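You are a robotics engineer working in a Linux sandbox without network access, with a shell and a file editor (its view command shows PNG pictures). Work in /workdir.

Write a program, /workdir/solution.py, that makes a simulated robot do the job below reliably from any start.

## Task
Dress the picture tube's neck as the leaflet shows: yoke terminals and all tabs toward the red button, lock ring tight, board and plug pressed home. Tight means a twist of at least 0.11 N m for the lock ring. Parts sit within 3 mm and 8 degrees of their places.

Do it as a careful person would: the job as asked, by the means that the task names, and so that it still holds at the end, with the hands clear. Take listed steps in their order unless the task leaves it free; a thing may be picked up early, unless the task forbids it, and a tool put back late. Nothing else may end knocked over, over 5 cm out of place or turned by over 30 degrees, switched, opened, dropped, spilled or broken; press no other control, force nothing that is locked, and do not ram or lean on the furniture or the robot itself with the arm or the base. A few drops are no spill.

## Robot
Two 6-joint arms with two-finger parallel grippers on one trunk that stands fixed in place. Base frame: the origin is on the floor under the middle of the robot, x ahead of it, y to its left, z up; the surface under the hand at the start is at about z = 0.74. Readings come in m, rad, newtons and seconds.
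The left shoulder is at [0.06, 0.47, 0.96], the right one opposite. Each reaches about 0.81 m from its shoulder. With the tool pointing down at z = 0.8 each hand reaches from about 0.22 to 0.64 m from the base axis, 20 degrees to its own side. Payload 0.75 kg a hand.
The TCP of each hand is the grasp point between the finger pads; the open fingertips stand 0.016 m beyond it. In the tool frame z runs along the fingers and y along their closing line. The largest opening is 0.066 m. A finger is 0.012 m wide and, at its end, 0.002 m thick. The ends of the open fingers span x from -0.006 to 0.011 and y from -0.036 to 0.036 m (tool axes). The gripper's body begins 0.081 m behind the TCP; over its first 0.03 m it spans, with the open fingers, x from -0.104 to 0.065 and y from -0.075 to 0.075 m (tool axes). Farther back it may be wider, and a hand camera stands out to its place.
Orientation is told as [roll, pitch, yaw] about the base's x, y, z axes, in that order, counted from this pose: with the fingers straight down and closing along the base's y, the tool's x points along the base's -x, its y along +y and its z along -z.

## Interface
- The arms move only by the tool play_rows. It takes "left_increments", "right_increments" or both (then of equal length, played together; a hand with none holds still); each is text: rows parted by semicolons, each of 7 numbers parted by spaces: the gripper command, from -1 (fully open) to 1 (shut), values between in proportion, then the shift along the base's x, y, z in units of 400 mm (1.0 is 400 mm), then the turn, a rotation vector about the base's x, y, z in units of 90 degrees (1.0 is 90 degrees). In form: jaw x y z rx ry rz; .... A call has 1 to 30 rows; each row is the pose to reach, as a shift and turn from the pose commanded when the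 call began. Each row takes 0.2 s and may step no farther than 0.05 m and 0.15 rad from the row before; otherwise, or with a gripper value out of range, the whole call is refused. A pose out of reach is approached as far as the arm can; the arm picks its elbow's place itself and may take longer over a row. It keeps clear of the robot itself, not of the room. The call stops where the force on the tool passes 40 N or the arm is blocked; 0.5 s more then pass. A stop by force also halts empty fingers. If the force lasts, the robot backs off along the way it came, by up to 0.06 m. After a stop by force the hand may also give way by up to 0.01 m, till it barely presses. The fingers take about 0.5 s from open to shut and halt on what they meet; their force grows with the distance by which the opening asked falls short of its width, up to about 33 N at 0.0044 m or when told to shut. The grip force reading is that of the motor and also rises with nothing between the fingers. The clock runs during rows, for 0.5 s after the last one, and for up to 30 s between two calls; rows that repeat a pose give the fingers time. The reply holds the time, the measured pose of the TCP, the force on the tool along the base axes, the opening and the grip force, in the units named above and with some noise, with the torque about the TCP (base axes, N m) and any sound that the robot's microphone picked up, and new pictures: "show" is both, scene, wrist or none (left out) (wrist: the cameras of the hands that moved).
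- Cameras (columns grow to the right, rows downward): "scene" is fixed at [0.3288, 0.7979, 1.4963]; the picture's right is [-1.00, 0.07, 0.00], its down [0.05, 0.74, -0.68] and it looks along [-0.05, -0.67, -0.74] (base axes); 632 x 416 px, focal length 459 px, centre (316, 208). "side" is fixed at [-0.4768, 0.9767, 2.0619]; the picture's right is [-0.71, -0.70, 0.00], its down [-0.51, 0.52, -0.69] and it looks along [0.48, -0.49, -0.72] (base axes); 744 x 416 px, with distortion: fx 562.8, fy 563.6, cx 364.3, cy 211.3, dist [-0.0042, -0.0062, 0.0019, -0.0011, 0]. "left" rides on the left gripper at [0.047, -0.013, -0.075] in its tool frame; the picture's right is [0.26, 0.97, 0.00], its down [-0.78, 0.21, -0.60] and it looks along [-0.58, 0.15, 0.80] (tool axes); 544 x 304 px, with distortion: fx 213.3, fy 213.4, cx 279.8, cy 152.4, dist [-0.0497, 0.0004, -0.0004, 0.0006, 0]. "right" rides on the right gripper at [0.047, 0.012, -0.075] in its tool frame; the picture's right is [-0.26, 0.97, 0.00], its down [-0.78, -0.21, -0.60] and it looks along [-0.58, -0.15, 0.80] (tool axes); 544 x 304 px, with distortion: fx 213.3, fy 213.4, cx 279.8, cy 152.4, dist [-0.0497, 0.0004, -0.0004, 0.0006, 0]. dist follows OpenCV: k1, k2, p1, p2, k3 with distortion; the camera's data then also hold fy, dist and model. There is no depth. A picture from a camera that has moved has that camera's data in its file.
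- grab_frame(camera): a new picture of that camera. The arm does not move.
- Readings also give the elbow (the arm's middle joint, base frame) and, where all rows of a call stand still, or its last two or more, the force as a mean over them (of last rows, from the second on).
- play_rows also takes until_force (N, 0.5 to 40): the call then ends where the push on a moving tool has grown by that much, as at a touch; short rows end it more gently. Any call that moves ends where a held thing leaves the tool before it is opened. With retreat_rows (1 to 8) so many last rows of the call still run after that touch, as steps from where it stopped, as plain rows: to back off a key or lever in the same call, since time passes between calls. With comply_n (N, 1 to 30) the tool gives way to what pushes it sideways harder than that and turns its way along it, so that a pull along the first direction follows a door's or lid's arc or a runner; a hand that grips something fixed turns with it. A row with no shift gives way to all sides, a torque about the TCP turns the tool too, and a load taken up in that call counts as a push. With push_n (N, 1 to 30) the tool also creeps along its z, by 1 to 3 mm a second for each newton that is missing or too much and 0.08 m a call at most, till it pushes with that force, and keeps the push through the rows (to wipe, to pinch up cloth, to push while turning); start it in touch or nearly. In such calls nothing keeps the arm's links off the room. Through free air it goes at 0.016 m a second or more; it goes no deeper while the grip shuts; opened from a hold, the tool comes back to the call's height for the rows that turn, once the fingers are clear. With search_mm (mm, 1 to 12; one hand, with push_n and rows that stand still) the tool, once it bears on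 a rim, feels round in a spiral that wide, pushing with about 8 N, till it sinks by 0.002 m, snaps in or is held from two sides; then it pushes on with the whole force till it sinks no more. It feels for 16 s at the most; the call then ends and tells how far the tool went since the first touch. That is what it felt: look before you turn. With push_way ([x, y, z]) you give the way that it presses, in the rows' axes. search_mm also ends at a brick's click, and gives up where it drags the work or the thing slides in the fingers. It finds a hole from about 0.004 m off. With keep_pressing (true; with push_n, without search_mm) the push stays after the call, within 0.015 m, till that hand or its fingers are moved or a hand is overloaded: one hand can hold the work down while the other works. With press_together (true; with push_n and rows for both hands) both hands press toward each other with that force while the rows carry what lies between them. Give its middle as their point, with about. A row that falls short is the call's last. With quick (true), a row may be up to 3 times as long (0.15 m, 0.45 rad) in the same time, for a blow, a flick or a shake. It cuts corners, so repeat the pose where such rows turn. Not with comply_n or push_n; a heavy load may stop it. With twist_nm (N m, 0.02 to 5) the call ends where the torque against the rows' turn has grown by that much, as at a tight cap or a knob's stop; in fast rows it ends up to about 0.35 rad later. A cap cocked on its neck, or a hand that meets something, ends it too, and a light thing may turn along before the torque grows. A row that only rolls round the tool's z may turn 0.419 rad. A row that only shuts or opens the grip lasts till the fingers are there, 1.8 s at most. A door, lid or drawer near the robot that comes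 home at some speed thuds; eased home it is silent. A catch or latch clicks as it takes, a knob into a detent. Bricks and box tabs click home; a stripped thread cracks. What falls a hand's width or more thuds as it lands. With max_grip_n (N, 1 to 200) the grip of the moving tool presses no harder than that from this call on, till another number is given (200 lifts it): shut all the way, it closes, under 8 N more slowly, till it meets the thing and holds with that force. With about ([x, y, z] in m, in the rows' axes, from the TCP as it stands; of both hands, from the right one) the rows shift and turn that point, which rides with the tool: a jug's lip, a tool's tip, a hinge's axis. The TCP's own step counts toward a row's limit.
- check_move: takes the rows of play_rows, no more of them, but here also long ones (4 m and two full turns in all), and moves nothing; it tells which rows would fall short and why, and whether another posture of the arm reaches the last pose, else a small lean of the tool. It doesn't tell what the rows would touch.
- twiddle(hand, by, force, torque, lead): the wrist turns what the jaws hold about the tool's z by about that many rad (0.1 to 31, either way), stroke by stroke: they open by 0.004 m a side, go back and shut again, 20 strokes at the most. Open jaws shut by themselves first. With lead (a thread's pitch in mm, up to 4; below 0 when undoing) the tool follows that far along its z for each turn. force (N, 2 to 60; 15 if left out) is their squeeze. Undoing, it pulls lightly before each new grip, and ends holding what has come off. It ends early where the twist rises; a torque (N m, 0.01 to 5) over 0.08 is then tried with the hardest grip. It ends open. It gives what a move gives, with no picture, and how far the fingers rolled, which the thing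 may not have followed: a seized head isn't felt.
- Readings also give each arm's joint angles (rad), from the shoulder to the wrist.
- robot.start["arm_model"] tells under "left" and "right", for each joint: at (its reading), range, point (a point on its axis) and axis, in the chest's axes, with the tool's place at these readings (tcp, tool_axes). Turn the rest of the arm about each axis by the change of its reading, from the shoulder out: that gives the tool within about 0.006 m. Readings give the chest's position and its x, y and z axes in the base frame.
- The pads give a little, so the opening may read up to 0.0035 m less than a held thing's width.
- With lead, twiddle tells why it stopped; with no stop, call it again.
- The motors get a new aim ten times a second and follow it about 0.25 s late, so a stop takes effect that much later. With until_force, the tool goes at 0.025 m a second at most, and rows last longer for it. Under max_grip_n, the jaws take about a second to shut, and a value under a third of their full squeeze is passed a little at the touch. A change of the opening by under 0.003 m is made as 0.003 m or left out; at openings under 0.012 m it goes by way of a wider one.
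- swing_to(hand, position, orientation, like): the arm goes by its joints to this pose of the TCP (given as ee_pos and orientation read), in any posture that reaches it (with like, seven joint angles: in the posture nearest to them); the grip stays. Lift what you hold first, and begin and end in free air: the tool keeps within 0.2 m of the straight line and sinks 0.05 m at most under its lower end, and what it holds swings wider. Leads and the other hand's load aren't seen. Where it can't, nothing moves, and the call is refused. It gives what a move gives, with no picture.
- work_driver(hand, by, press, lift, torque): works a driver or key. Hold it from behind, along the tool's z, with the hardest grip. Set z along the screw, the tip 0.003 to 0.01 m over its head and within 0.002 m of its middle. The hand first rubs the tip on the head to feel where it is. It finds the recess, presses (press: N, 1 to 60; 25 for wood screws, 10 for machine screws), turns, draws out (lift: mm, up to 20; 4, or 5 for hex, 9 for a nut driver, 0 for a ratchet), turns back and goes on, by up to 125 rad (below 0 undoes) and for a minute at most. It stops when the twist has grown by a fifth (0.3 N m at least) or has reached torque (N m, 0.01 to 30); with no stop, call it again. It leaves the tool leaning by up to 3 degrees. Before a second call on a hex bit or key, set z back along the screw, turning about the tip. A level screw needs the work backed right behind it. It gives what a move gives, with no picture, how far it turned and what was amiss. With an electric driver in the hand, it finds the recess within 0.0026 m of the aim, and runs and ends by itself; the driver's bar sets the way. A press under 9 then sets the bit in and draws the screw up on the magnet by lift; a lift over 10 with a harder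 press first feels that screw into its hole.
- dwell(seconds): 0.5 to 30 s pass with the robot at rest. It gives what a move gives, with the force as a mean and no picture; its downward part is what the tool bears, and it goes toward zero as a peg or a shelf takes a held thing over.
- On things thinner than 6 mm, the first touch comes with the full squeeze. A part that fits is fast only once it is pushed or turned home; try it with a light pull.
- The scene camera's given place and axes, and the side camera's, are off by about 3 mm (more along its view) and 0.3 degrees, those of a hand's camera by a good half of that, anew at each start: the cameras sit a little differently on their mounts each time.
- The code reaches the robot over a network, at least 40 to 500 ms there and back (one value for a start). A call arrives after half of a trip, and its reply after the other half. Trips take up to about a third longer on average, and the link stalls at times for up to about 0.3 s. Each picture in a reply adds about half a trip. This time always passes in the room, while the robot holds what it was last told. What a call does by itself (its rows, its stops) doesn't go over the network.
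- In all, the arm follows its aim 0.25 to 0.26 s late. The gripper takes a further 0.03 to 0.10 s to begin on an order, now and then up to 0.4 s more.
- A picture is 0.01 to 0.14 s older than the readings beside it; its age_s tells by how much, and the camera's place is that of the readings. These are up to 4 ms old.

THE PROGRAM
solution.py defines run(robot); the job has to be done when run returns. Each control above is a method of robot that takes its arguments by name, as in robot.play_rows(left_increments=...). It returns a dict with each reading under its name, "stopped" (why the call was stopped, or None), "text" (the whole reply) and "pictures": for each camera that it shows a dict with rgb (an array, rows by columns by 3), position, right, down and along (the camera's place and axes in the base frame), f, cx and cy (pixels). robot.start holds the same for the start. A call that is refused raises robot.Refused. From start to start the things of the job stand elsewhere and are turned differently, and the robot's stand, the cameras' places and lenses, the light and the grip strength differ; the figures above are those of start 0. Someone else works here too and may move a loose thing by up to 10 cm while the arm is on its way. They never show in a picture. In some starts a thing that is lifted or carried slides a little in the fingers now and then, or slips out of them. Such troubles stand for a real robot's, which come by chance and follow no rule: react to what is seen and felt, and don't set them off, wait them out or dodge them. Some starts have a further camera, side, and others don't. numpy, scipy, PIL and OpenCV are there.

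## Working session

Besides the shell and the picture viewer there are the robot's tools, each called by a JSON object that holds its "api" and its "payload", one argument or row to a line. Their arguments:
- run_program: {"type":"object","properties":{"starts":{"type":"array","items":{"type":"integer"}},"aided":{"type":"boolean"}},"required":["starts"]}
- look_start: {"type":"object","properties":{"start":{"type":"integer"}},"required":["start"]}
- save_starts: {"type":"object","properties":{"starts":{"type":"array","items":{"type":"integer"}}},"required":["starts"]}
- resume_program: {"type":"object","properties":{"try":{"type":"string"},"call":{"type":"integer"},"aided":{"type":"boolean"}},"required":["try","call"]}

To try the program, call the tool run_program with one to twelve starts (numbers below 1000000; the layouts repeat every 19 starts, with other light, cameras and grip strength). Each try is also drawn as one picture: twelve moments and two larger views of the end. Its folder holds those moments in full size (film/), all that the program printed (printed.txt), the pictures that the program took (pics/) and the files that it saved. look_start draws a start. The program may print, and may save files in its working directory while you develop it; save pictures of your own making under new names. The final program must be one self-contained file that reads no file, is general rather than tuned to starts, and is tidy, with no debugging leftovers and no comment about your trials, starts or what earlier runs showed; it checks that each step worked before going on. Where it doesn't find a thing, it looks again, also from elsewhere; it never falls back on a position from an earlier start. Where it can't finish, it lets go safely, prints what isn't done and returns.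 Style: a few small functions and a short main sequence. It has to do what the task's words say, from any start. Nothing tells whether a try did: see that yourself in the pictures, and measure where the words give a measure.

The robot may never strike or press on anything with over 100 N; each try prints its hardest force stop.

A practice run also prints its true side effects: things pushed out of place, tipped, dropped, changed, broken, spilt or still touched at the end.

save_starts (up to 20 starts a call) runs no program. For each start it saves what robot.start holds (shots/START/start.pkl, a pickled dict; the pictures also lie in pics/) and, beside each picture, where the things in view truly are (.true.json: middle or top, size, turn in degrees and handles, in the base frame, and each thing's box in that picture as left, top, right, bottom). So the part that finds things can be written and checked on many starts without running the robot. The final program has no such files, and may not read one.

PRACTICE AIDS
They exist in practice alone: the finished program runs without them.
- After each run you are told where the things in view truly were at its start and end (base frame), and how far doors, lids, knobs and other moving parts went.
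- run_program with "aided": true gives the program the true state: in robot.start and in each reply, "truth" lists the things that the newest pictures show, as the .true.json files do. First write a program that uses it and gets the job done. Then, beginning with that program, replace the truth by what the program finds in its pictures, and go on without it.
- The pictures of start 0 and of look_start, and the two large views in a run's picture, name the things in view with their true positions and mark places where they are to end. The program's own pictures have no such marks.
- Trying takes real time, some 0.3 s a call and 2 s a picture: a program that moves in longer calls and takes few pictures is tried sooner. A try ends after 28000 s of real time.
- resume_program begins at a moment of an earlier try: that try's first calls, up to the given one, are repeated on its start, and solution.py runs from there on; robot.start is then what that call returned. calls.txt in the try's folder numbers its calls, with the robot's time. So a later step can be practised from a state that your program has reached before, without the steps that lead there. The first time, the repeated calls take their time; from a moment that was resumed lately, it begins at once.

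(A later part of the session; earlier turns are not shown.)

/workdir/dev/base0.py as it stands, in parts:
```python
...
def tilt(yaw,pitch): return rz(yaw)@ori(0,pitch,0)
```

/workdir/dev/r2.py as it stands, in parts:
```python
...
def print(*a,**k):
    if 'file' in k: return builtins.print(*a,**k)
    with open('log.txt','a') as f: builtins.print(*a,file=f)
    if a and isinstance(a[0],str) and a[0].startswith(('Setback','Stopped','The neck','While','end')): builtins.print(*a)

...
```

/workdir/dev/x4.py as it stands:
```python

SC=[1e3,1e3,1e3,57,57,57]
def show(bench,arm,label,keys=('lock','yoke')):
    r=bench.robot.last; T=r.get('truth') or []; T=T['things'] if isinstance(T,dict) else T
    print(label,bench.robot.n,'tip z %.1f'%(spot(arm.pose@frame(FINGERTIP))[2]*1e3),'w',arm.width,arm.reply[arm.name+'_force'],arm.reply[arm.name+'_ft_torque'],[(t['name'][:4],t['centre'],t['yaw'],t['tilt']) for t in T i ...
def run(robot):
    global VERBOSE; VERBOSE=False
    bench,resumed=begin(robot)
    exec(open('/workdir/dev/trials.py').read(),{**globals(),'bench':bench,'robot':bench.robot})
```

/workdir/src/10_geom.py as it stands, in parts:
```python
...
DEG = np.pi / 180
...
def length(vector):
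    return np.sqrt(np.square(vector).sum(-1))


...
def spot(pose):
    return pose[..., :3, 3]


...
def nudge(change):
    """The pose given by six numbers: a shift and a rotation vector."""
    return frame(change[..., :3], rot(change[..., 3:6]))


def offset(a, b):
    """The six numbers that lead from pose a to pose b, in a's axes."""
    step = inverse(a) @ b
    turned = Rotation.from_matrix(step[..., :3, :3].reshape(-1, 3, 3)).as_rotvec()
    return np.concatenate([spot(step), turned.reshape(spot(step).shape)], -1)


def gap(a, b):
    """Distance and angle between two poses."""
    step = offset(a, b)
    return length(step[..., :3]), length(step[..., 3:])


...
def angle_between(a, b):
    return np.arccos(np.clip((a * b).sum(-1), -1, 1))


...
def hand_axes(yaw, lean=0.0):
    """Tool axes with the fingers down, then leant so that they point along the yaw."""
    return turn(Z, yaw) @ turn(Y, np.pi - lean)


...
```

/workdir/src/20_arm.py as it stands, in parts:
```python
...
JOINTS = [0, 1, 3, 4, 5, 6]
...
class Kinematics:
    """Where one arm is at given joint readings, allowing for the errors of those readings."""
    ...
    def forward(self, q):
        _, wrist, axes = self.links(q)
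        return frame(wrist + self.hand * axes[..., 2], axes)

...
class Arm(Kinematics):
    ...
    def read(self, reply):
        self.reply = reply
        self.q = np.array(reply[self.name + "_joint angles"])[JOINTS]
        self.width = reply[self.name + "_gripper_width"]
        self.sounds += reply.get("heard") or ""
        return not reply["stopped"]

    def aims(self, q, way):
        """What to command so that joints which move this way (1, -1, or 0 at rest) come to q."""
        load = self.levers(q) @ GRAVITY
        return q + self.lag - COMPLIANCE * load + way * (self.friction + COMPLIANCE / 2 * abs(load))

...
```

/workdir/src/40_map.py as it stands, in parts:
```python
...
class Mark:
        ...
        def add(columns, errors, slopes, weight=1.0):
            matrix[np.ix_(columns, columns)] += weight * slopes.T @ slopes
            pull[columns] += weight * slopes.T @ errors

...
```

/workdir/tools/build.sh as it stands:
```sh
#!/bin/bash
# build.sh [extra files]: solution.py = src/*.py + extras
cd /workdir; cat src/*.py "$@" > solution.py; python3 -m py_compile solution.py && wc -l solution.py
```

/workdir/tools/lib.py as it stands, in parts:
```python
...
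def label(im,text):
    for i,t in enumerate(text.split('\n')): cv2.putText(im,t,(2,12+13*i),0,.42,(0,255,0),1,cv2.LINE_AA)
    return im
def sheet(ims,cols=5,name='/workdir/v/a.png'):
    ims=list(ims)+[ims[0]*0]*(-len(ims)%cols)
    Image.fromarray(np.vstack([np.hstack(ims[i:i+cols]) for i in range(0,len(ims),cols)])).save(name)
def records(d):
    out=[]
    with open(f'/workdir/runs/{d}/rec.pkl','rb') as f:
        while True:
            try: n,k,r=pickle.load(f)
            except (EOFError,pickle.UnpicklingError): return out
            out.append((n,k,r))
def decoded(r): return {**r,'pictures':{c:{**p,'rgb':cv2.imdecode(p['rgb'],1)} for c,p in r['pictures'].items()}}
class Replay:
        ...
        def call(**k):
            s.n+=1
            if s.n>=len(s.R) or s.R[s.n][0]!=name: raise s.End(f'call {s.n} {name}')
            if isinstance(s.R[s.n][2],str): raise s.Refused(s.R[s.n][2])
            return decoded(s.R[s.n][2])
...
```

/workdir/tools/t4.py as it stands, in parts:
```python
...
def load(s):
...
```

```bash
cd /workdir; cat > tools/tr.py <<'E'
"""tr.py run first last key...: truth of things at each picture"""
from lib import *
d,a,b=sys.argv[1],int(sys.argv[2]),int(sys.argv[3]); K=sys.argv[4:]
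first=int(open(f'/workdir/runs/{d}/first.txt').read()) if os.path.exists(f'/workdir/runs/{d}/first.txt') else 0
for i,(n,k,r) in enumerate(records(d),first):
    if a<=i<=b:
        if isinstance(r,str): print(i,n,'REFUSED',r); continue
        T=r.get('truth') or []; T=T['things'] if isinstance(T,dict) else T
        arm='left' if 'left' in str(k.get('hand',''))+str(k.get('camera',''))+' '.join(k) else 'right'
        rows=k.get(arm+'_increments','').count(';')+1
        print(i,n[:5],arm[0],rows if n=='play_rows' else '',r.get(arm+'_ee_pos'),r.get(arm+'_force'),r.get(arm+'_gripper_width'),[(t['name'][:4],t['centre'],t['yaw'],t['tilt']) for t in T if any(x in t['name'] for x in K)],r.get('stopped') or '',r.get('heard') or '')
E
cat > tools/pic.py <<'E'
"""pic.py run cols scale [l,t,r,b] call...: the pictures of these calls (or a-b), turned by 180 degrees"""
from lib import *
a=sys.argv[1:]; d=a[0]; cols=int(a[1]); s=float(a[2]); a=a[3:]; crop=None
if ',' in a[0]: crop=list(map(int,a[0].split(','))); a=a[1:]
want=[i for x in a for i in (range(int(x.split('-')[0]),int(x.split('-')[1])+1) if '-' in x else [int(x)])]
first=int(open(f'/workdir/runs/{d}/first.txt').read()) if os.path.exists(f'/workdir/runs/{d}/first.txt') else 0
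ims=[]
for i,(n,k,r) in enumerate(records(d),first):
    if i in want and not isinstance(r,str):
        for c,p in decoded(r)['pictures'].items():
            im=p['rgb'] if c in('scene','side') else p['rgb'][::-1,::-1]
            im=cv2.resize(im,(544,304))
            if crop: im=im[crop[1]:crop[3],crop[0]:crop[2]]
            im=(255*(im/255)**.75).astype(np.uint8)
            ims.append(label(cv2.resize(im,None,fx=s,fy=s,interpolation=cv2.INTER_CUBIC),f'{i} {c}'))
sheet(ims,cols)
E
cd tools; python3 tr.py 044_start4 860 885 plug | cut -c1-170
```

```text
860 play_ l 27 [0.359, 0.1913, 0.9705] [-1.7, 1.3, -1.1] 0.0189 [('spar', [0.377, 0.201, 0.959], 89.0, 6)]  
861 play_ l 27 [0.3592, 0.19, 0.9692] [-1.7, -0.9, 2.9] 0.0189 [('spar', [0.377, 0.2, 0.957], 89.0, 6)]  
862 grab_ l  None None None [('spar', [0.377, 0.2, 0.957], 89.0, 6)]  
863 play_ l 8 [0.3602, 0.189, 0.9824] [-1.4, 2.0, 0.9] 0.0189 [('spar', [0.378, 0.198, 0.97], 89.0, 6)]  
864 grab_ l  None None None [('spar', [0.378, 0.198, 0.97], 89.0, 6)]  
865 play_ l 4 [0.3592, 0.1917, 0.9719] [-0.6, 2.8, 0.2] 0.0189 [('spar', [0.377, 0.201, 0.96], 90.0, 7)]  
866 play_ l 4 [0.3587, 0.1912, 0.9741] [0.8, 0.1, -0.2] 0.0189 [('spar', [0.376, 0.201, 0.962], 89.0, 7)]  
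867 grab_ l  None None None [('spar', [0.376, 0.201, 0.962], 89.0, 7)]  
868 play_ l 4 [0.3576, 0.1901, 0.9721] [-0.1, -0.6, -0.4] 0.0189 [('spar', [0.375, 0.2, 0.96], 90.0, 7)]  
869 play_ l 4 [0.358, 0.19, 0.9725] [-0.5, -2.6, -2.4] 0.0189 [('spar', [0.375, 0.199, 0.961], 89.0, 7)]  
870 play_ l 4 [0.3577, 0.1903, 0.9753] [0.0, -2.4, -0.9] 0.0189 [('spar', [0.375, 0.2, 0.963], 89.0, 7)]  
871 play_ l 4 [0.3585, 0.1911, 0.975] [-1.6, 1.1, -1.2] 0.0189 [('spar', [0.376, 0.201, 0.963], 89.0, 6)]  
872 play_ l 4 [0.3588, 0.1901, 0.9736] [0.5, -2.3, -2.1] 0.0189 [('spar', [0.376, 0.2, 0.962], 89.0, 7)]  
873 grab_ l  None None None [('spar', [0.376, 0.2, 0.962], 89.0, 7)]  
874 play_ l 27 [0.3593, 0.191, 0.9698] [0.4, -0.9, -0.8] 0.0189 [('spar', [0.377, 0.2, 0.958], 90.0, 6)]  
875 play_ l 27 [0.3592, 0.19, 0.969] [-0.3, 0.4, 0.8] 0.0189 [('spar', [0.377, 0.2, 0.957], 89.0, 6)]  
876 grab_ l  None None None [('spar', [0.377, 0.2, 0.957], 89.0, 6)]  
877 play_ l 8 [0.36, 0.1887, 0.981] [1.6, -6.2, -0.5] 0.0189 [('spar', [0.377, 0.198, 0.969], 89.0, 6)]  
878 grab_ l  None None None [('spar', [0.377, 0.198, 0.969], 89.0, 6)]  
879 play_ l 4 [0.3585, 0.1918, 0.972] [0.1, -0.6, -1.9] 0.0189 [('spar', [0.376, 0.201, 0.96], 89.0, 6)]  
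880 play_ l 4 [0.3581, 0.1919, 0.974] [0.2, 1.0, -0.1] 0.0189 [('spar', [0.375, 0.201, 0.962], 90.0, 6)]  
881 play_ l 4 [0.358, 0.1898, 0.9739] [0.0, 0.2, -0.3] 0.0189 [('spar', [0.376, 0.199, 0.962], 89.0, 6)]  
882 grab_ l  None None None [('spar', [0.376, 0.199, 0.962], 89.0, 6)]  
883 play_ l 27 [0.3588, 0.1906, 0.9703] [-0.2, -0.5, -1.7] 0.0189 [('spar', [0.376, 0.2, 0.959], 90.0, 5)]  
884 play_ l 27 [0.3594, 0.1898, 0.9688] [1.1, 1.2, 1.5] 0.0189 [('spar', [0.377, 0.199, 0.958], 89.0, 7)]  
885 grab_ l  None None None [('spar', [0.377, 0.199, 0.958], 89.0, 7)]  
```

```bash
cd /workdir/tools; python3 tr.py 044_start4 835 860 plug | cut -c1-150; python3 pic.py 044_start4 3 2 170,40,400,230 845-864
```

```text
835 play_ l 3 [0.342, -0.0062, 0.766] [0.0, 0.5, 0.2] 0.0189 [('spar', [0.357, 0.001, 0.754], -91.0, 90)]  
836 play_ l 12 [0.3248, -0.0062, 0.8048] [-0.1, 0.6, -0.5] 0.0189 [('spar', [0.34, 0.001, 0.793], -90.0, 90)]  
837 grab_ l  None None None [('spar', [0.34, 0.001, 0.793], -90.0, 90)]  
838 swing l  [0.3295, -0.0288, 0.9691] [0.7, -5.5, -2.9] 0.0189 [('spar', [0.348, -0.024, 0.957], -91.0, 95)]  
839 swing_to REFUSED it found no way there; nothing moved
840 play_ l 26 [0.3545, 0.0289, 1.0193] [1.0, -0.3, -1.8] 0.0189 [('spar', [0.374, 0.035, 1.008], -132.0, 96)]  
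841 play_ l 26 [0.3699, 0.0904, 1.0654] [2.2, -5.3, 1.0] 0.0189 [('spar', [0.39, 0.097, 1.054], 149.0, 63)]  
842 play_ l 26 [0.3741, 0.1587, 1.0988] [0.8, -1.8, -0.4] 0.0189 [('spar', [0.395, 0.166, 1.088], 89.0, 17)]  
843 swing l  [0.3591, 0.1905, 0.9856] [0.2, 0.0, 1.8] 0.0189 [('spar', [0.377, 0.2, 0.973], 90.0, 1)]  
844 play_ l 4 [0.3573, 0.191, 0.9785] [0.8, 0.8, -0.5] 0.0189 [('spar', [0.375, 0.2, 0.966], 90.0, 1)]  
845 grab_ l  None None None [('spar', [0.375, 0.201, 0.967], 90.0, 1)]  
846 play_ l 4 [0.3581, 0.1907, 0.9736] [-0.4, 3.7, -1.4] 0.0189 [('spar', [0.376, 0.2, 0.962], 90.0, 1)]  
847 play_ l 4 [0.358, 0.1888, 0.9746] [2.5, -1.0, -1.2] 0.0189 [('spar', [0.376, 0.198, 0.963], 89.0, 1)]  
848 play_ l 4 [0.3576, 0.1915, 0.9733] [-0.8, 0.0, -2.0] 0.0189 [('spar', [0.375, 0.201, 0.961], 90.0, 1)]  
849 play_ l 4 [0.3579, 0.1896, 0.9726] [0.2, -1.1, -1.3] 0.0189 [('spar', [0.376, 0.199, 0.961], 89.0, 1)]  
850 play_ l 4 [0.3587, 0.1906, 0.9738] [0.6, -1.9, -1.0] 0.0189 [('spar', [0.377, 0.2, 0.962], 90.0, 1)]  
851 grab_ l  None None None [('spar', [0.377, 0.2, 0.962], 89.0, 1)]  
852 play_ l 27 [0.3587, 0.1896, 0.9714] [-0.2, -0.5, 0.1] 0.0189 [('spar', [0.376, 0.199, 0.96], 89.0, 5)]  
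853 play_ l 27 [0.3587, 0.1901, 0.9691] [-3.2, 0.0, 4.6] 0.0189 [('spar', [0.376, 0.2, 0.958], 89.0, 5)]  
854 grab_ l  None None None [('spar', [0.376, 0.2, 0.958], 89.0, 5)]  
855 play_ l 8 [0.3584, 0.1909, 0.9805] [0.1, -1.3, -1.2] 0.0189 [('spar', [0.376, 0.2, 0.969], 89.0, 5)]  
856 grab_ l  None None None [('spar', [0.376, 0.2, 0.969], 89.0, 5)]  
857 play_ l 4 [0.3579, 0.1914, 0.975] [-2.3, 3.2, -2.1] 0.0189 [('spar', [0.376, 0.201, 0.963], 90.0, 5)]  
858 play_ l 4 [0.3585, 0.1895, 0.9739] [-0.7, 0.6, -2.3] 0.0189 [('spar', [0.376, 0.199, 0.962], 89.0, 5)]  
859 grab_ l  None None None [('spar', [0.376, 0.199, 0.962], 89.0, 5)]  
860 play_ l 27 [0.359, 0.1913, 0.9705] [-1.7, 1.3, -1.1] 0.0189 [('spar', [0.377, 0.201, 0.959], 89.0, 6)]  
```

View /workdir/v/a.png

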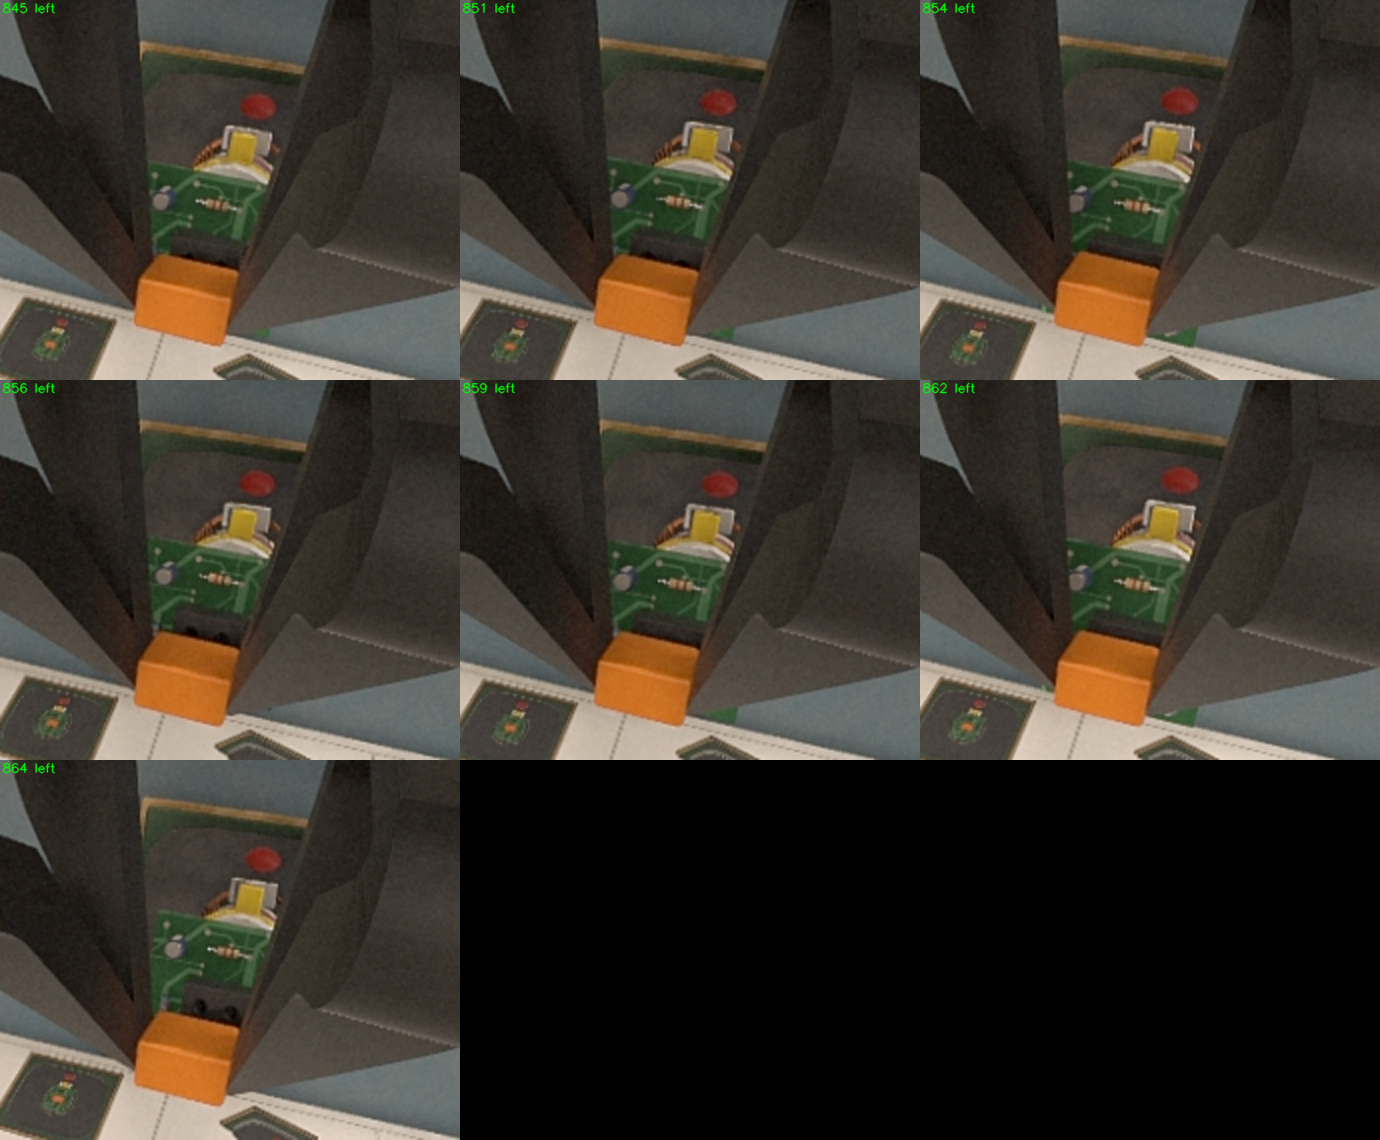

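```bash
cd /workdir; f(){ sed 's/np.float64//g' | cut -c1-170; }; sed -n '/checkpoint .* red ring/,$p' runs/044_start1/log.txt | f | tail -42 | head -32; echo; sed -n '/checkpoint .* spacer/,$p' runs/044_start7/log.txt | f | grep -v "^   \(mark\|width\)" | head -90
```

```text
== checkpoint 164 red ring cpu 65
red ring left cost 0.00 lean 8 True [ 0.45  0.3   2.33 -0.13  0.45  0.6 ] cpu 65 299.9
   mark [-0.03  0.02 -0.09 -0.15  0.8   0.23] True 0.96
   mark [ 0.    0.04 -0.01 -0.01  0.05  0.21] True 0.94
   width 0.0434 0.045 28.2 [-0.46 -1.28 -0.09  0.29 -0.06  0.01]
   grip [0.88 0.94] [-0.15  0.1   0.2  -0.72 -0.64  0.55] 0.0434
   grip [1.01 0.85] [ 0.  0.  0.  0.  0. -0.] 0.0434
   miss [-0.63 -0.4   0.91  0.03  0.2   0.06] shift [ 0.26 -0.11  0.05]
   miss [ 0.16 -0.61 -0.67 -0.23 -0.03  0.09] shift [ 0.16  0.07 -0.01]
   entered [ 0.8   0.25 -8.34  0.49 -3.23 -1.35] share 0.85 tipped 3.4 [-1.7, 1.2, -2.4]
   down [-0.73 -1.55  1.52 -0.2   0.07  0.01] 5.7 [0.9, -0.3, -1.0]
   seated [ 0.08 -0.09  0.88] tilt 2.4 spin -0.6 [0.85 0.8 ]
== checkpoint 198 red ring cpu 70
red ring right cost 1.01 lean 40 True [ 0.66  0.49  2.24  0.33 -0.29 -0.17] cpu 71 130.3
   mark [ 0.08 -0.12  0.3   0.17 -0.01 -0.03] True 0.89
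   mark [ 0.08 -0.13  0.16  0.   -0.04 -0.16] True 0.84
   width 0.0436 0.045 27.7 [-0.36  0.77 -0.18 -0.21 -0.06 -0.07]
   grip [0.81 0.9 ] [-0.5   0.4   0.68  1.1   0.07 -1.08] 0.0436
REFUSED swing_to it found no way there; nothing moved
Setback: the right arm cannot swing on from here.
REFUSED swing_to it found no way there; nothing moved
Setback: the right arm cannot swing on from here.
REFUSED swing_to it found no way there; nothing moved
Setback: the right arm cannot swing on from here.
REFUSED swing_to it found no way there; nothing moved
Setback: the right arm cannot swing on from here.
REFUSED swing_to it found no way there; nothing moved
Setback: the right arm cannot swing on from here.
REFUSED swing_to it found no way there; nothing moved
Setback: the right arm cannot swing on from here.
REFUSED swing_to it found no way there; nothing moved
Setback: the right arm cannot swing on from here.

== checkpoint 212 spacer cpu 72
spacer left cost 0.00 lean 8 True [ 1.07  0.85  1.24  0.21  1.05 -1.59] cpu 72 328.3
   grip [0.66 0.88] [ 0.79 -0.09  0.03  1.25  0.35 -1.33] 0.0397
   grip [0.74 0.66] [ 0.  0.  0. -0. -0.  0.] 0.0396
   miss [-0.47  0.59  0.02  0.12 -0.    0.06] shift [-0.06 -0.49  0.56]
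   miss [ 0.05  0.15  0.15  0.13 -0.01  0.1 ] shift [-0.18 -0.05  0.55]
   entered [-0.32 -0.03 -6.78  0.86 -0.62  0.38] share 0.79 tipped 1.3 [-3.3, 1.8, -1.7]
   down [-1.77  0.06  2.81  0.21  0.4  -0.1 ] 5.2 [0.8, -2.0, 1.3]
   seated [ 0.52 -0.27 -1.23] tilt 5.2 spin 0.0 [0.81 0.76]
   seated [ 0.52 -0.27 -1.23] tilt 5.2 spin 0.0 [0.81 0.76]
   seated [ 0.52 -0.27 -1.23] tilt 5.2 spin 0.0 [0.81 0.76]
   seated [ 0.52 -0.27 -1.23] tilt 5.2 spin 0.0 [0.81 0.76]
   seated [ 0.52 -0.27 -1.23] tilt 5.2 spin 0.0 [0.81 0.76]
Setback: the spacer is not seen to sit right.
   examined spacer [367.2  465.98 754.97] slant 0 [(0.94), (0.99), (0.99)]
spacer left cost 0.03 lean 8 True [-0.07  0.3   2.34  0.31  0.42 -1.05] cpu 91 489.4
   grip [0.55 0.86] [ 0.5   0.02  1.16  1.4  -3.71 -1.48] 0.0408
   grip [0.9  0.74] [ 0.  0. -0.  0. -0. -0.] 0.0408
   miss [-0.08 -0.33  0.14  0.01  0.2   0.11] shift [ 0.19 -0.41 -0.29]
   miss [ 0.08 -0.2   0.15 -0.08  0.01  0.39] shift [ 0.24 -0.36  0.41]
   entered [-0.36 -0.69 -6.94 -1.73  0.93 -2.22] share 0.81 tipped 3.1 [-0.7, 0.5, -1.5]
   down [-0.98  0.07  2.45  0.11  0.26  0.17] 7.3 [-0.2, 1.4, -0.5]
   seated [ 0.52 -0.25  1.62] tilt 0.2 spin 0.0 [0.81 0.85]
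== checkpoint 290 blue ring cpu 94
blue ring left cost 0.00 lean 8 True [-0.06  0.22  2.5   0.18  0.54 -2.74] cpu 95 555.1
   grip [0.72 0.99] [ 0.5   0.3   0.75  1.83  0.47 -0.79] 0.0434
   grip [1.03 0.91] [ 0. -0.  0. -0. -0. -0.] 0.0434
   miss [ 0.45  0.29  0.22 -0.15 -0.12 -0.07] shift [0.35 0.21 0.2 ]
   miss [0.18 0.48 0.08 0.07 0.27 0.07] shift [0.47 0.27 0.22]
   entered [ 0.04 -1.1  -8.35  0.18 -1.38 -0.63] share 0.8 tipped 1.3 [-2.9, 1.5, -2.6]
   down [-0.39  1.1   2.59  0.02  0.07 -0.03] 6.5 [-1.5, 0.8, -0.3]
   seated [ 0.43 -0.76  1.49] tilt 3.5 spin 0.4 [0.89 0.92]
== checkpoint 318 blue ring cpu 98
blue ring left cost 0.43 lean 8 True [ 1.2   1.05  0.82 -0.05  1.15  0.75] cpu 99 607.8
   grip [0.52 0.87] [ 0.24 -0.3   1.48 -2.72  0.68  0.05] 0.0433
   grip [1.04 0.9 ] [ 0. -0.  0. -0. -0. -0.] 0.0433
   miss [-0.03 -0.94  0.53 -0.36  0.08 -0.06] shift [-0.16  0.28  0.09]
   miss [ 0.14  0.93 -0.43  0.1   0.08 -0.06] shift [0.35 0.39 0.54]
   miss [-0.45 -0.93  0.1  -0.09  0.05  0.04] shift [0.62 0.2  0.41]
   entered [-0.5   0.32 -6.79  0.91  1.48  0.3 ] share 0.96 tipped 1.8 [-1.0, 1.1, -1.0]
   down [-0.6   0.85  0.61  0.14  0.09 -0.04] 7.1 [0.1, -0.8, -0.3]
   seated [-0.18  0.65  3.27] tilt 3.7 spin 0.2 [0.91 0.91]
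   seated [-0.18  0.65  3.27] tilt 3.7 spin 0.2 [0.91 0.91]
   seated [-0.18  0.65  3.27] tilt 3.7 spin 0.2 [0.91 0.91]
   seated [-0.18  0.65  3.27] tilt 3.7 spin 0.2 [0.91 0.91]
   seated [-0.18  0.65  3.27] tilt 3.7 spin 0.2 [0.91 0.91]
Setback: the blue ring is not seen to sit right.
blue ring left cost 0.25 lean 8 False [0.75 0.34 1.66 0.11 1.06 2.86] cpu 109 678.0
   grip [0.84 0.98] [ 0.09  0.11  1.11  0.73 -3.06  1.09] 0.0434
   grip [1.14 0.99] [ 0. -0.  0. -0.  0. -0.] 0.0434
   miss [ 0.83 -1.46 -0.59 -0.38 -0.07 -0.25] shift [ 0.28 -0.   -0.02]
   grip [1.11 0.96] [ 0. -0.  0. -0.  0. -0.] 0.0434
   miss [-0.7   0.26 -0.97  0.03  0.17 -0.21] shift [ 0.02 -0.12  0.03]
   miss [-0.47  0.21 -0.09 -0.18 -0.11 -0.14] shift [-0.25 -0.05  0.12]
   entered [ 0.5   0.03 -7.06 -0.91 -0.52 -0.17] share 0.87 tipped 1.0 [-1.7, 1.8, -1.1]
   down [-1.34  0.87  1.65  0.23  0.26  0.05] 0.5 [2.4, -3.9, 2.0]
   seated [ 0.52 -0.27  1.34] tilt 2.1 spin 0.2 [0.95 0.94]
== checkpoint 384 spacer cpu 113
   direct inf ferry inf 8 130.601494668
Setback: no way is found to bring the spacer to the neck.
   direct inf ferry inf 8 145.526598702
Setback: no way is found to bring the spacer to the neck.
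   direct inf ferry inf 8 166.451261697
Setback: no way is found to bring the spacer to the neck.
   direct inf ferry inf 8 181.571515809
Setback: no way is found to bring the spacer to the neck.
   direct inf ferry inf 8 196.184691909
Setback: no way is found to bring the spacer to the neck.
   direct inf ferry inf 8 212.155437823
Setback: no way is found to bring the spacer to the neck.
   direct inf ferry inf 8 230.646729922
Setback: no way is found to bring the spacer to the neck.
   direct inf ferry inf 8 246.400169263
Setback: no way is found to bring the spacer to the neck.
   direct inf ferry inf 8 261.589225127
Setback: no way is found to bring the spacer to the neck.
   direct inf ferry inf 8 280.258710699
Setback: no way is found to bring the spacer to the neck.
Stopped: the spacer could not be fitted. Not done: spacer, yellow ring, yellow ring, lock ring, board, plug.
end cpu 281 clock 766 calls 385 wall 720
```

```bash
cd /workdir/tools; cat > sw.py <<'E'
from lib import *
seen=set(); ok=[]; bad=[]
for d in sys.argv[1:]:
    R=records(d); K={a:Kinematics(decoded(R[0][2]),a) for a in('left','right')}; last=R[0][2]
    for i,(n,k,r) in enumerate(R):
        if n=='swing_to':
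            a=k['hand']; q0=np.array(last[a+'_joint angles'])[JOINTS]; q1=np.array(k['like'])[JOINTS]
            P=spot(K[a].forward(np.linspace(q0,q1,30))); S=np.linspace(P[0],P[-1],30)
            row=(d,i,a,q0,q1,length(P-S).max(),S[:,2].min()-P[:,2].min())
            key=(a,(q0*5).round().tobytes(),(q1*5).round().tobytes())
            if key not in seen:
                seen.add(key); (bad if isinstance(r,str) else ok).append(row)
                if not isinstance(r,str):
                    q2=np.array(r[a+'_joint angles'])[JOINTS]
                    if abs(q2-q1).max()>.12: print('ASTRAY',d,i,a,q0,q1,q2)
        if not isinstance(r,str) and 'left_joint angles' in r: last=r
print(len(ok),'ok; refused:')
for r in bad: print(*r[:5],'dev %.3f sink %.3f'%r[5:])
pickle.dump((ok,bad),open('/tmp/sw.pkl','wb'))
E
python3 sw.py 043_start4 044_start4 044_start1 044_start7 041_start19 041_start21 041_start23 041_start26
```

```text
1243 ok; refused:
043_start4 78 left [ 0.02  0.28  2.18  0.47  1.25 -2.67] [ 0.82  0.34  1.3  -0.56  1.78  2.24] dev 0.048 sink 0.000
043_start4 338 left [-0.39 -0.39  1.8   0.76  0.95  1.18] [-0.38 -0.59  2.85  0.75  0.94  1.18] dev 0.036 sink 0.000
043_start4 565 left [-0.1  -0.39  1.81 -0.    1.74  0.  ] [-0.39 -0.6   2.85  0.76  0.95  1.19] dev 0.016 sink 0.000
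043_start4 786 left [-0.1  -0.39  1.81  0.    1.73 -0.  ] [-0.39 -0.6   2.85  0.76  0.94  1.19] dev 0.016 sink 0.000
043_start4 1018 left [-0.1  -0.54  1.8  -0.    1.73  0.  ] [-0.38 -0.6   2.85  0.77  0.94  1.19] dev 0.023 sink 0.000
043_start4 1258 left [-0.23 -0.54  1.8   0.    1.73  0.01] [-0.38 -0.6   2.86  0.76  0.94  1.2 ] dev 0.027 sink 0.000
043_start4 1487 left [-0.11 -0.39  1.81 -0.    1.73 -0.01] [-0.39 -0.6   2.85  0.76  0.94  1.19] dev 0.016 sink 0.000
043_start4 1713 left [-0.25 -0.54  1.81  0.    1.74 -0.01] [-0.38 -0.6   2.86  0.77  0.94  1.19] dev 0.027 sink 0.000
043_start4 1938 left [-0.09 -0.39  1.81 -0.01  1.73 -0.  ] [-0.38 -0.6   2.86  0.76  0.94  1.19] dev 0.016 sink 0.000
043_start4 2171 left [-0.1  -0.4   1.81 -0.01  1.73  0.  ] [-0.38 -0.6   2.85  0.76  0.94  1.2 ] dev 0.016 sink 0.000
043_start4 3081 left [-0.1  -0.4   1.81  0.    1.73 -0.  ] [-0.38 -0.6   2.86  0.76  0.94  1.2 ] dev 0.016 sink 0.000
044_start4 839 left [ 1.28  0.45  1.45 -0.86  0.89  1.74] [ 1.1  -0.15  1.95 -1.17  0.87 -1.4 ] dev 0.017 sink 0.000
044_start1 222 right [ 0.67  0.23  2.12  0.47 -0.22 -0.3 ] [ 1.11  0.34  0.71 -0.45  1.01  0.75] dev 0.084 sink 0.000
044_start1 223 right [ 0.67  0.23  2.12  0.47 -0.22 -0.3 ] [ 1.11  0.34  1.11 -0.45  1.01  0.75] dev 0.059 sink 0.000
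044_start1 232 right [ 0.67  0.23  2.12  0.47 -0.22 -0.3 ] [ 0.32  0.48  1.66  0.79  1.12 -2.22] dev 0.036 sink 0.020
```

```bash
cd /workdir/tools; python3 - <<'E'
from lib import *
ok,bad=pickle.load(open('/tmp/sw.pkl','rb'))
print('cross zero OK:')
for r in ok:
    if r[3][4]*r[4][4]<0 or min(abs(r[3][4]),abs(r[4][4]))<.2: print(*r[:5],'dev %.3f sink %.3f'%r[5:])
print('big j6 OK')
big=sorted([r for r in ok if abs(r[3][5]-r[4][5])>2.6],key=lambda r:-abs(r[3][5]-r[4][5]))
print(len(big))
for r in big[:8]: print(*r[:5],'dev %.3f sink %.3f'%r[5:])
print('max elbow ok',max(r[4][2] for r in ok))
R=records('044_start1'); K=Kinematics(decoded(R[0][2]),'right'); print(K.limits)
for i in range(219,235):
    n,k,r=R[i]; print(i,n,np.array(k.get('like',[])),np.array(k.get('position',[])), r if isinstance(r,str) else r.get('right_joint angles'))
E
```

```text
cross zero OK:
044_start1 201 right [-0.1  -0.4   1.81  0.    1.73 -0.  ] [ 0.68  0.22  2.16  0.42 -0.26 -0.26] dev 0.075 sink 0.000
044_start1 234 right [ 0.67  0.13  1.93  0.48 -0.22 -0.31] [-0.1  -0.4   1.78 -0.01  1.73  0.02] dev 0.073 sink 0.000
044_start7 173 right [-0.1  -0.4   1.81  0.    1.73 -0.01] [ 0.79  0.01  2.39  0.08 -0.3  -0.01] dev 0.092 sink 0.000
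044_start7 186 right [ 0.94  0.21  2.16  0.08 -0.27 -0.02] [ 1.16  0.34  1.12 -0.26  0.85  0.52] dev 0.036 sink 0.000
big j6 OK
126
043_start4 151 left [ 0.67  0.74  0.95 -0.04  1.44 -2.77] [ 0.85  0.64  1.06 -0.03  1.39  2.64] dev 0.002 sink 0.000
044_start4 257 left [-0.04  0.29  2.14 -0.17  0.89  2.64] [ 0.92  0.2   1.28  0.05  1.22 -2.67] dev 0.100 sink 0.000
043_start4 149 left [ 0.92  0.54  1.31 -0.03  1.28  2.45] [ 0.67  0.73  0.93 -0.03  1.44 -2.77] dev 0.007 sink 0.000
043_start4 2895 left [ 0.92  0.53  1.31 -0.02  1.28  2.45] [ 0.83  0.58  0.93 -0.03  1.44 -2.77] dev 0.005 sink 0.000
044_start4 63 right [ 0.79  0.55  1.41  0.1   1.22 -2.72] [ 0.8   0.52  1.71 -0.01  0.9   2.33] dev 0.003 sink 0.000
043_start4 215 left [ 0.57 -0.03  1.96 -0.04  1.06  2.1 ] [ 0.69 -0.14  2.07 -0.03  1.03 -2.88] dev 0.001 sink 0.000
043_start4 443 left [ 0.57 -0.04  1.96 -0.04  1.07  2.1 ] [ 0.68 -0.14  2.07 -0.03  1.04 -2.88] dev 0.001 sink 0.000
043_start4 59 right [ 0.79  0.63  1.39  0.09  1.32 -2.71] [ 0.89  0.6   1.57 -0.21  1.1   2.25] dev 0.003 sink 0.000
max elbow ok 2.8483962139816335
[[-3.05 -1.82  0.03 -3.05 -1.83 -3.05]
 [ 3.05  1.22  3.11  3.05  2.2   3.05]]
219 play_rows [] [] [0.67, 0.333, 0.0, 2.318, 0.466, -0.215, -0.297]
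220 grab_frame [] [] None
221 swing_to [ 0.67  0.2   0.    2.1   0.46 -0.22 -0.29] [ 0.47 -0.17  0.94] [0.67, 0.229, 0.0, 2.122, 0.471, -0.22, -0.3]
222 swing_to [ 1.11  0.34  0.    0.71 -0.45  1.01  0.75] [0.38 0.02 1.29] it found no way there; nothing moved
223 swing_to [ 1.11  0.34  0.    1.11 -0.45  1.01  0.75] [0.38 0.02 1.12] it found no way there; nothing moved
224 swing_to [ 1.11  0.34  0.    1.11 -0.45  1.01  0.75] [0.38 0.02 1.12] it found no way there; nothing moved
225 swing_to [ 1.11  0.34  0.    1.11 -0.45  1.01  0.75] [0.38 0.02 1.12] it found no way there; nothing moved
226 swing_to [ 1.11  0.34  0.    1.11 -0.45  1.01  0.75] [0.38 0.02 1.12] it found no way there; nothing moved
227 swing_to [ 1.11  0.34  0.    1.11 -0.45  1.01  0.75] [0.38 0.02 1.12] it found no way there; nothing moved
228 swing_to [ 1.11  0.34  0.    1.11 -0.45  1.01  0.75] [0.38 0.02 1.12] it found no way there; nothing moved
229 swing_to [ 1.11  0.34  0.    1.11 -0.45  1.01  0.75] [0.38 0.02 1.12] it found no way there; nothing moved
230 swing_to [ 1.11  0.34  0.    1.11 -0.45  1.01  0.75] [0.38 0.02 1.12] it found no way there; nothing moved
231 swing_to [ 1.11  0.34  0.    1.11 -0.45  1.01  0.75] [0.38 0.02 1.12] it found no way there; nothing moved
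232 swing_to [ 0.32  0.48  0.    1.66  0.79  1.12 -2.22] [ 0.45 -0.21  0.88] it found no way there; nothing moved
233 swing_to [ 0.67  0.1   0.    1.9   0.46 -0.23 -0.29] [ 0.51 -0.14  1.08] [0.67, 0.126, 0.0, 1.927, 0.485, -0.223, -0.314]
234 swing_to [-0.1  -0.4   0.    1.78 -0.01  1.73  0.02] [ 0.3  -0.5   1.12] [-0.096, -0.391, 0.0, 1.792, -0.014, 1.726, 0.009]
```

```bash
cd /workdir; cat > dev/trials.py <<'E'
arm=bench.arms[1]; arm.read(robot.start); q0=arm.q.copy()
def sw(q):
    pose=arm.forward(np.array(q)); angles=Rotation.from_matrix(pose[:3,:3]@hand_axes(0).T).as_euler('xyz')
    try: arm.read(robot.robot.swing_to(hand='right',position=spot(pose).tolist(),orientation=angles.tolist(),like=np.insert(q,2,0).tolist())); return True
    except robot.Refused as e: return False
home=arm.aims(q0,0)
for q in ([1.11,.34,1.11,-.45,1.01,.75],[.67,.2,2.1,.46,.25,-.29],[.67,.2,1.7,.46,.6,-.29],[.67,.2,1.3,.46,1.01,-.29],[.67,.2,1.3,-.45,1.01,.75],[1.11,.34,1.11,.46,1.01,-.29],[.85,.2,2.1,.46,-.22,-.29],[1.11,.2,2.0,.46,-.22,-.29],[.9,.34,1.11,-.45,1.01,.75],[.67,.1,1.9,.46,-.23,-.29]):
    ok=sw(q); print(q,ok,arm.q,spot(arm.pose))
    if ok and q[1]!=.1: print('   back',sw(home))
for q in ([1.11,.34,1.11,-.45,1.01,.75],): print(q,sw(q))
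E
echo "044_start1 198" > dev/resume.txt; tools/build.sh dev/rec.py dev/x4.py
```

```text
1997 solution.py
```

{"api": "resume_program", "payload": {
  "try": "044_start1",
  "call": 221,
  "aided": true
}}

```text
start 1: the program ran to its end; ended at 422 s after 16 calls; force stops 0; side effects: pt ring0 is still touched; picture: runs/045_start1/film.png
truly, at the start (base frame, m): rubber cushion middle [0.335, 0.26, 0.759], turned -90.0 degrees; deflection yoke middle [0.478, 0.297, 0.791], turned -19.0 degrees; magnet ring middle [0.415, -0.21, 0.758], turned -90.0 degrees; magnet ring middle [0.34, 0.34, 0.758], turned 90.0 degrees; spacer ring middle [0.42, 0.415, 0.757], turned -90.0 degrees; magnet ring middle [0.33, -0.135, 0.758], turned -90.0 degrees; magnet ring middle [0.33, 0.415, 0.758], turned -90.0 degrees; spacer ring middle [0.335, -0.06, 0.757], turned -90.0 degrees; magnet ring middle [0.34, -0.21, 0.758], turned 90.0 degrees; magnet ring middle [0.415, -0.135, 0.758], turned -90.0 degrees; lock ring middle [0.42, -0.06, 0.754], turned -90.0 degrees; neck board middle [0.492, -0.087, 0.76], turned -45.0 degrees; spark gap plug middle [0.456, -0.162, 0.754], turned 141.0 degrees; picture tube middle [0.425, 0.1, 0.841], turned -90.0 degrees; tube job board middle [0.49, 0.1, 0.752], turned -90.0 degrees; tube leaflet middle [0.651, 0.1, 0.881], turned -90.0 degrees
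truly, at the end (base frame, m): rubber cushion middle [0.424, 0.099, 0.821], turned 42.0 degrees; deflection yoke middle [0.423, 0.101, 0.867], turned -91.0 degrees; magnet ring middle [0.507, -0.13, 1.047], turned -84.0 degrees; magnet ring middle [0.42, 0.101, 0.864], turned -91.0 degrees; spacer ring middle [0.42, 0.415, 0.757], turned -90.0 degrees; magnet ring middle [0.33, -0.135, 0.758], turned -90.0 degrees; magnet ring middle [0.33, 0.415, 0.758], turned -90.0 degrees; spacer ring middle [0.335, -0.06, 0.757], turned -90.0 degrees; magnet ring middle [0.34, -0.21, 0.758], turned 90.0 degrees; magnet ring middle [0.415, -0.135, 0.758], turned -90.0 degrees; lock ring middle [0.42, -0.06, 0.754], turned -90.0 degrees; neck board middle [0.492, -0.087, 0.76], turned -45.0 degrees; spark gap plug middle [0.456, -0.162, 0.754], turned 141.0 degrees; tube leaflet middle [0.651, 0.1, 0.881], turned -90.0 degrees; picture tube middle [0.425, 0.1, 0.841], turned -90.0 degrees; tube job board middle [0.49, 0.1, 0.752], turned -90.0 degrees
[1.11, 0.34, 1.11, -0.45, 1.01, 0.75] False [ 0.67  0.23  2.12  0.47 -0.22 -0.3 ] [ 0.47 -0.17  0.92]
[0.67, 0.2, 2.1, 0.46, 0.25, -0.29] True [ 0.67  0.23  2.12  0.46  0.25 -0.29] [ 0.4  -0.17  0.86]
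   back True
[0.67, 0.2, 1.7, 0.46, 0.6, -0.29] True [ 0.67  0.23  1.72  0.46  0.6  -0.29] [ 0.44 -0.11  0.97]
   back True
[0.67, 0.2, 1.3, 0.46, 1.01, -0.29] True [ 0.67  0.23  1.32  0.46  1.01 -0.3 ] [ 0.44 -0.08  1.1 ]
   back True
[0.67, 0.2, 1.3, -0.45, 1.01, 0.75] False [ 0.67  0.22  2.11  0.47 -0.21 -0.3 ] [ 0.47 -0.17  0.92]
[1.11, 0.34, 1.11, 0.46, 1.01, -0.29] False [ 0.67  0.22  2.11  0.47 -0.21 -0.3 ] [ 0.47 -0.17  0.92]
[0.85, 0.2, 2.1, 0.46, -0.22, -0.29] True [ 0.85  0.22  2.11  0.49 -0.21 -0.32] [ 0.41 -0.1   0.92]
   back True
[1.11, 0.2, 2.0, 0.46, -0.22, -0.29] True [ 1.11  0.22  2.02  0.49 -0.21 -0.32] [0.32 0.   0.96]
   back True
[0.9, 0.34, 1.11, -0.45, 1.01, 0.75] False [ 0.67  0.22  2.11  0.47 -0.22 -0.3 ] [ 0.47 -0.17  0.92]
[0.67, 0.1, 1.9, 0.46, -0.23, -0.29] True [ 0.67  0.13  1.92  0.46 -0.22 -0.29] [ 0.51 -0.14  1.06]
[1.11, 0.34, 1.11, -0.45, 1.01, 0.75] False
```

```bash
cd /workdir/tools; cat > sw.py <<'E'
from lib import *
rows=[]
for d in sys.argv[1:]:
    R=records(d); R0=records(d if not os.path.exists(f'../runs/{d}/from.txt') else open(f'../runs/{d}/from.txt').read())[0][2]
    K={a:Kinematics(decoded(R0),a) for a in('left','right')}; last=R[0][2]
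    for i,(n,k,r) in enumerate(R[:1000]):
        if n=='swing_to':
            a=k['hand']; q0=np.array(last[a+'_joint angles'])[JOINTS]; q1=np.array(k['like'])[JOINTS]
            T=K[a].forward(np.linspace(q0,q1,30)); up=T[:,:3,:3]@T[0,2,:3]; tilt=angle_between(up,Z)/DEG
            sl=T[0]@nudge(np.linspace(0,1,30)[:,None]*offset(T[0],T[-1])); dev=gap(T,sl)[1].max()/DEG
            zt=angle_between(T[:,:3,2],-Z)/DEG
            held=last[a+'_gripper_force']>1 and last[a+'_gripper_width']>.005
            if held: rows.append((isinstance(r,str),d,i,round(tilt.max()),round(tilt[-1]),round(dev),round(gap(T[0],T[-1])[1]/DEG),round(zt[0]),round(zt.max()),round(zt[-1]),q1-q0))
        if not isinstance(r,str) and 'left_joint angles' in r: last=r
print('refused run call maxtilt endtilt dev turn z0 zmax z1')
for r in sorted(rows,key=lambda r:-r[3])[:45]: print(*r)
E
python3 sw.py 043_start4 044_start4 044_start1 044_start7 045_start1 | grep -v "044_start1 22[4-9]\|044_start1 23[01]"
```

```text
refused run call maxtilt endtilt dev turn z0 zmax z1
True 044_start4 929 111 111 174 179 47 64 64 [-0.19 -0.61  0.5  -0.3  -0.03 -3.15]
True 044_start4 839 110 110 174 179 47 64 64 [-0.19 -0.6   0.5  -0.31 -0.02 -3.14]
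False 044_start4 889 101 101 12 170 63 63 39 [ 0.15  0.88 -0.56  0.32  0.02  3.07]
False 044_start1 234 72 72 11 78 74 74 2 [-0.77 -0.53 -0.14 -0.5   1.95  0.33]
True 043_start4 78 63 9 177 141 39 39 35 [ 0.8   0.06 -0.88 -1.03  0.53  4.92]
False 044_start4 182 32 32 1 33 25 56 56 [-0.15 -0.53 -0.02 -0.   -0.    0.  ]
False 044_start4 412 32 32 0 32 9 39 39 [-0.   -0.54 -0.02 -0.   -0.    0.  ]
False 044_start4 308 31 31 1 32 6 29 29 [-0.15 -0.53 -0.02 -0.    0.   -0.  ]
False 044_start4 309 31 31 3 33 26 26 7 [-0.27 -0.14  0.58 -0.06  0.13 -0.41]
False 044_start4 452 31 30 8 95 38 38 8 [-0.01 -0.28  0.37 -0.57  0.15  1.7 ]
False 044_start4 512 31 31 0 31 10 31 31 [-0.   -0.53 -0.01 -0.   -0.   -0.  ]
False 044_start4 752 31 31 0 31 9 40 40 [ 0.   -0.54 -0.01  0.   -0.    0.  ]
False 044_start4 753 31 28 13 138 36 36 10 [-0.13 -0.2   0.63 -0.12  0.26  2.29]
False 044_start7 336 31 31 0 31 7 38 38 [-0.   -0.53 -0.01 -0.    0.    0.  ]
False 044_start4 198 30 30 15 150 32 32 20 [ 0.01 -0.02  0.2  -0.36  0.4   2.86]
False 044_start4 183 29 29 2 30 53 53 26 [-0.28 -0.49  1.08  0.2  -0.14 -0.54]
False 044_start4 199 28 28 0 28 20 34 34 [-0.    0.49 -0.    0.   -0.   -0.01]
False 044_start4 232 28 28 176 140 14 14 14 [ 0.26  0.07 -0.58 -0.29  0.55  4.23]
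False 044_start4 453 28 28 8 97 7 35 35 [-0.02 -0.27  0.38 -0.57  0.14  1.7 ]
False 044_start4 513 28 28 0 34 29 29 10 [-0.14 -0.09  0.43  0.01  0.17  0.17]
True 044_start1 232 28 23 19 92 57 57 40 [-0.35  0.25 -0.47  0.32  1.34 -1.92]
False 044_start7 337 28 28 3 28 36 36 9 [-0.39 -0.22  0.72  0.01 -0.03 -0.38]
False 044_start4 413 25 25 2 25 36 36 12 [-0.34 -0.33  0.86  0.08 -0.11 -0.37]
False 044_start7 234 23 23 174 178 21 21 7 [-0.24 -0.22  0.19 -0.28  0.26  3.02]
False 044_start4 271 22 22 174 178 11 13 13 [-0.35 -0.36  0.36 -0.1  -0.03  2.87]
False 044_start4 270 20 20 0 20 7 13 13 [-0.   -0.33 -0.01  0.   -0.   -0.  ]
False 044_start4 451 20 20 0 20 30 40 40 [-0.   -0.34 -0.02  0.    0.01 -0.  ]
False 044_start4 838 20 20 0 20 38 48 48 [-0.   -0.33 -0.01 -0.01  0.    0.  ]
False 044_start4 888 20 20 0 20 53 64 64 [ 0.   -0.12 -0.22  0.   -0.   -0.  ]
False 044_start4 928 20 20 0 20 39 48 48 [ 0.   -0.33 -0.01 -0.01 -0.    0.  ]
False 044_start1 221 20 20 0 20 39 59 59 [ 0.   -0.13 -0.22 -0.01 -0.01  0.01]
False 044_start1 233 20 20 0 20 57 77 77 [ 0.   -0.13 -0.22 -0.01 -0.01  0.01]
False 044_start7 185 20 20 0 22 42 62 62 [ 0.15 -0.13 -0.22  0.   -0.    0.  ]
False 044_start7 233 20 20 0 20 11 24 24 [-0.   -0.34 -0.01  0.   -0.   -0.  ]
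False 044_start4 231 19 19 0 19 6 16 16 [ 0.   -0.12 -0.22  0.    0.   -0.  ]
False 044_start1 84 19 19 0 19 44 44 37 [-0.   -0.33 -0.01  0.    0.   -0.  ]
False 044_start7 77 19 19 0 19 41 41 30 [-0.   -0.13 -0.21  0.    0.    0.  ]
False 044_start4 843 17 17 0 17 63 63 54 [ 0.    0.1   0.19  0.01  0.01 -0.01]
False 044_start1 180 16 16 0 16 11 12 12 [ 0.    0.3  -0.02 -0.    0.01  0.  ]
False 044_start7 303 16 16 3 16 9 18 18 [ 0.79 -0.   -1.09  0.03  0.7   0.85]
False 044_start7 304 16 16 0 16 17 17 10 [-0.    0.3  -0.01 -0.   -0.    0.  ]
True 044_start1 222 15 15 15 15 57 67 67 [ 0.44  0.11 -1.41 -0.92  1.23  1.05]
False 044_start4 140 13 13 10 170 7 20 20 [ 0.41 -0.09 -0.74  0.01  0.38 -2.61]
False 044_start7 109 13 13 3 147 9 11 11 [ 0.7   0.03 -0.85  0.05  0.85 -1.77]
False 044_start7 274 13 13 1 47 10 22 22 [ 0.79 -0.07 -0.76 -0.02  0.6   0.15]
```

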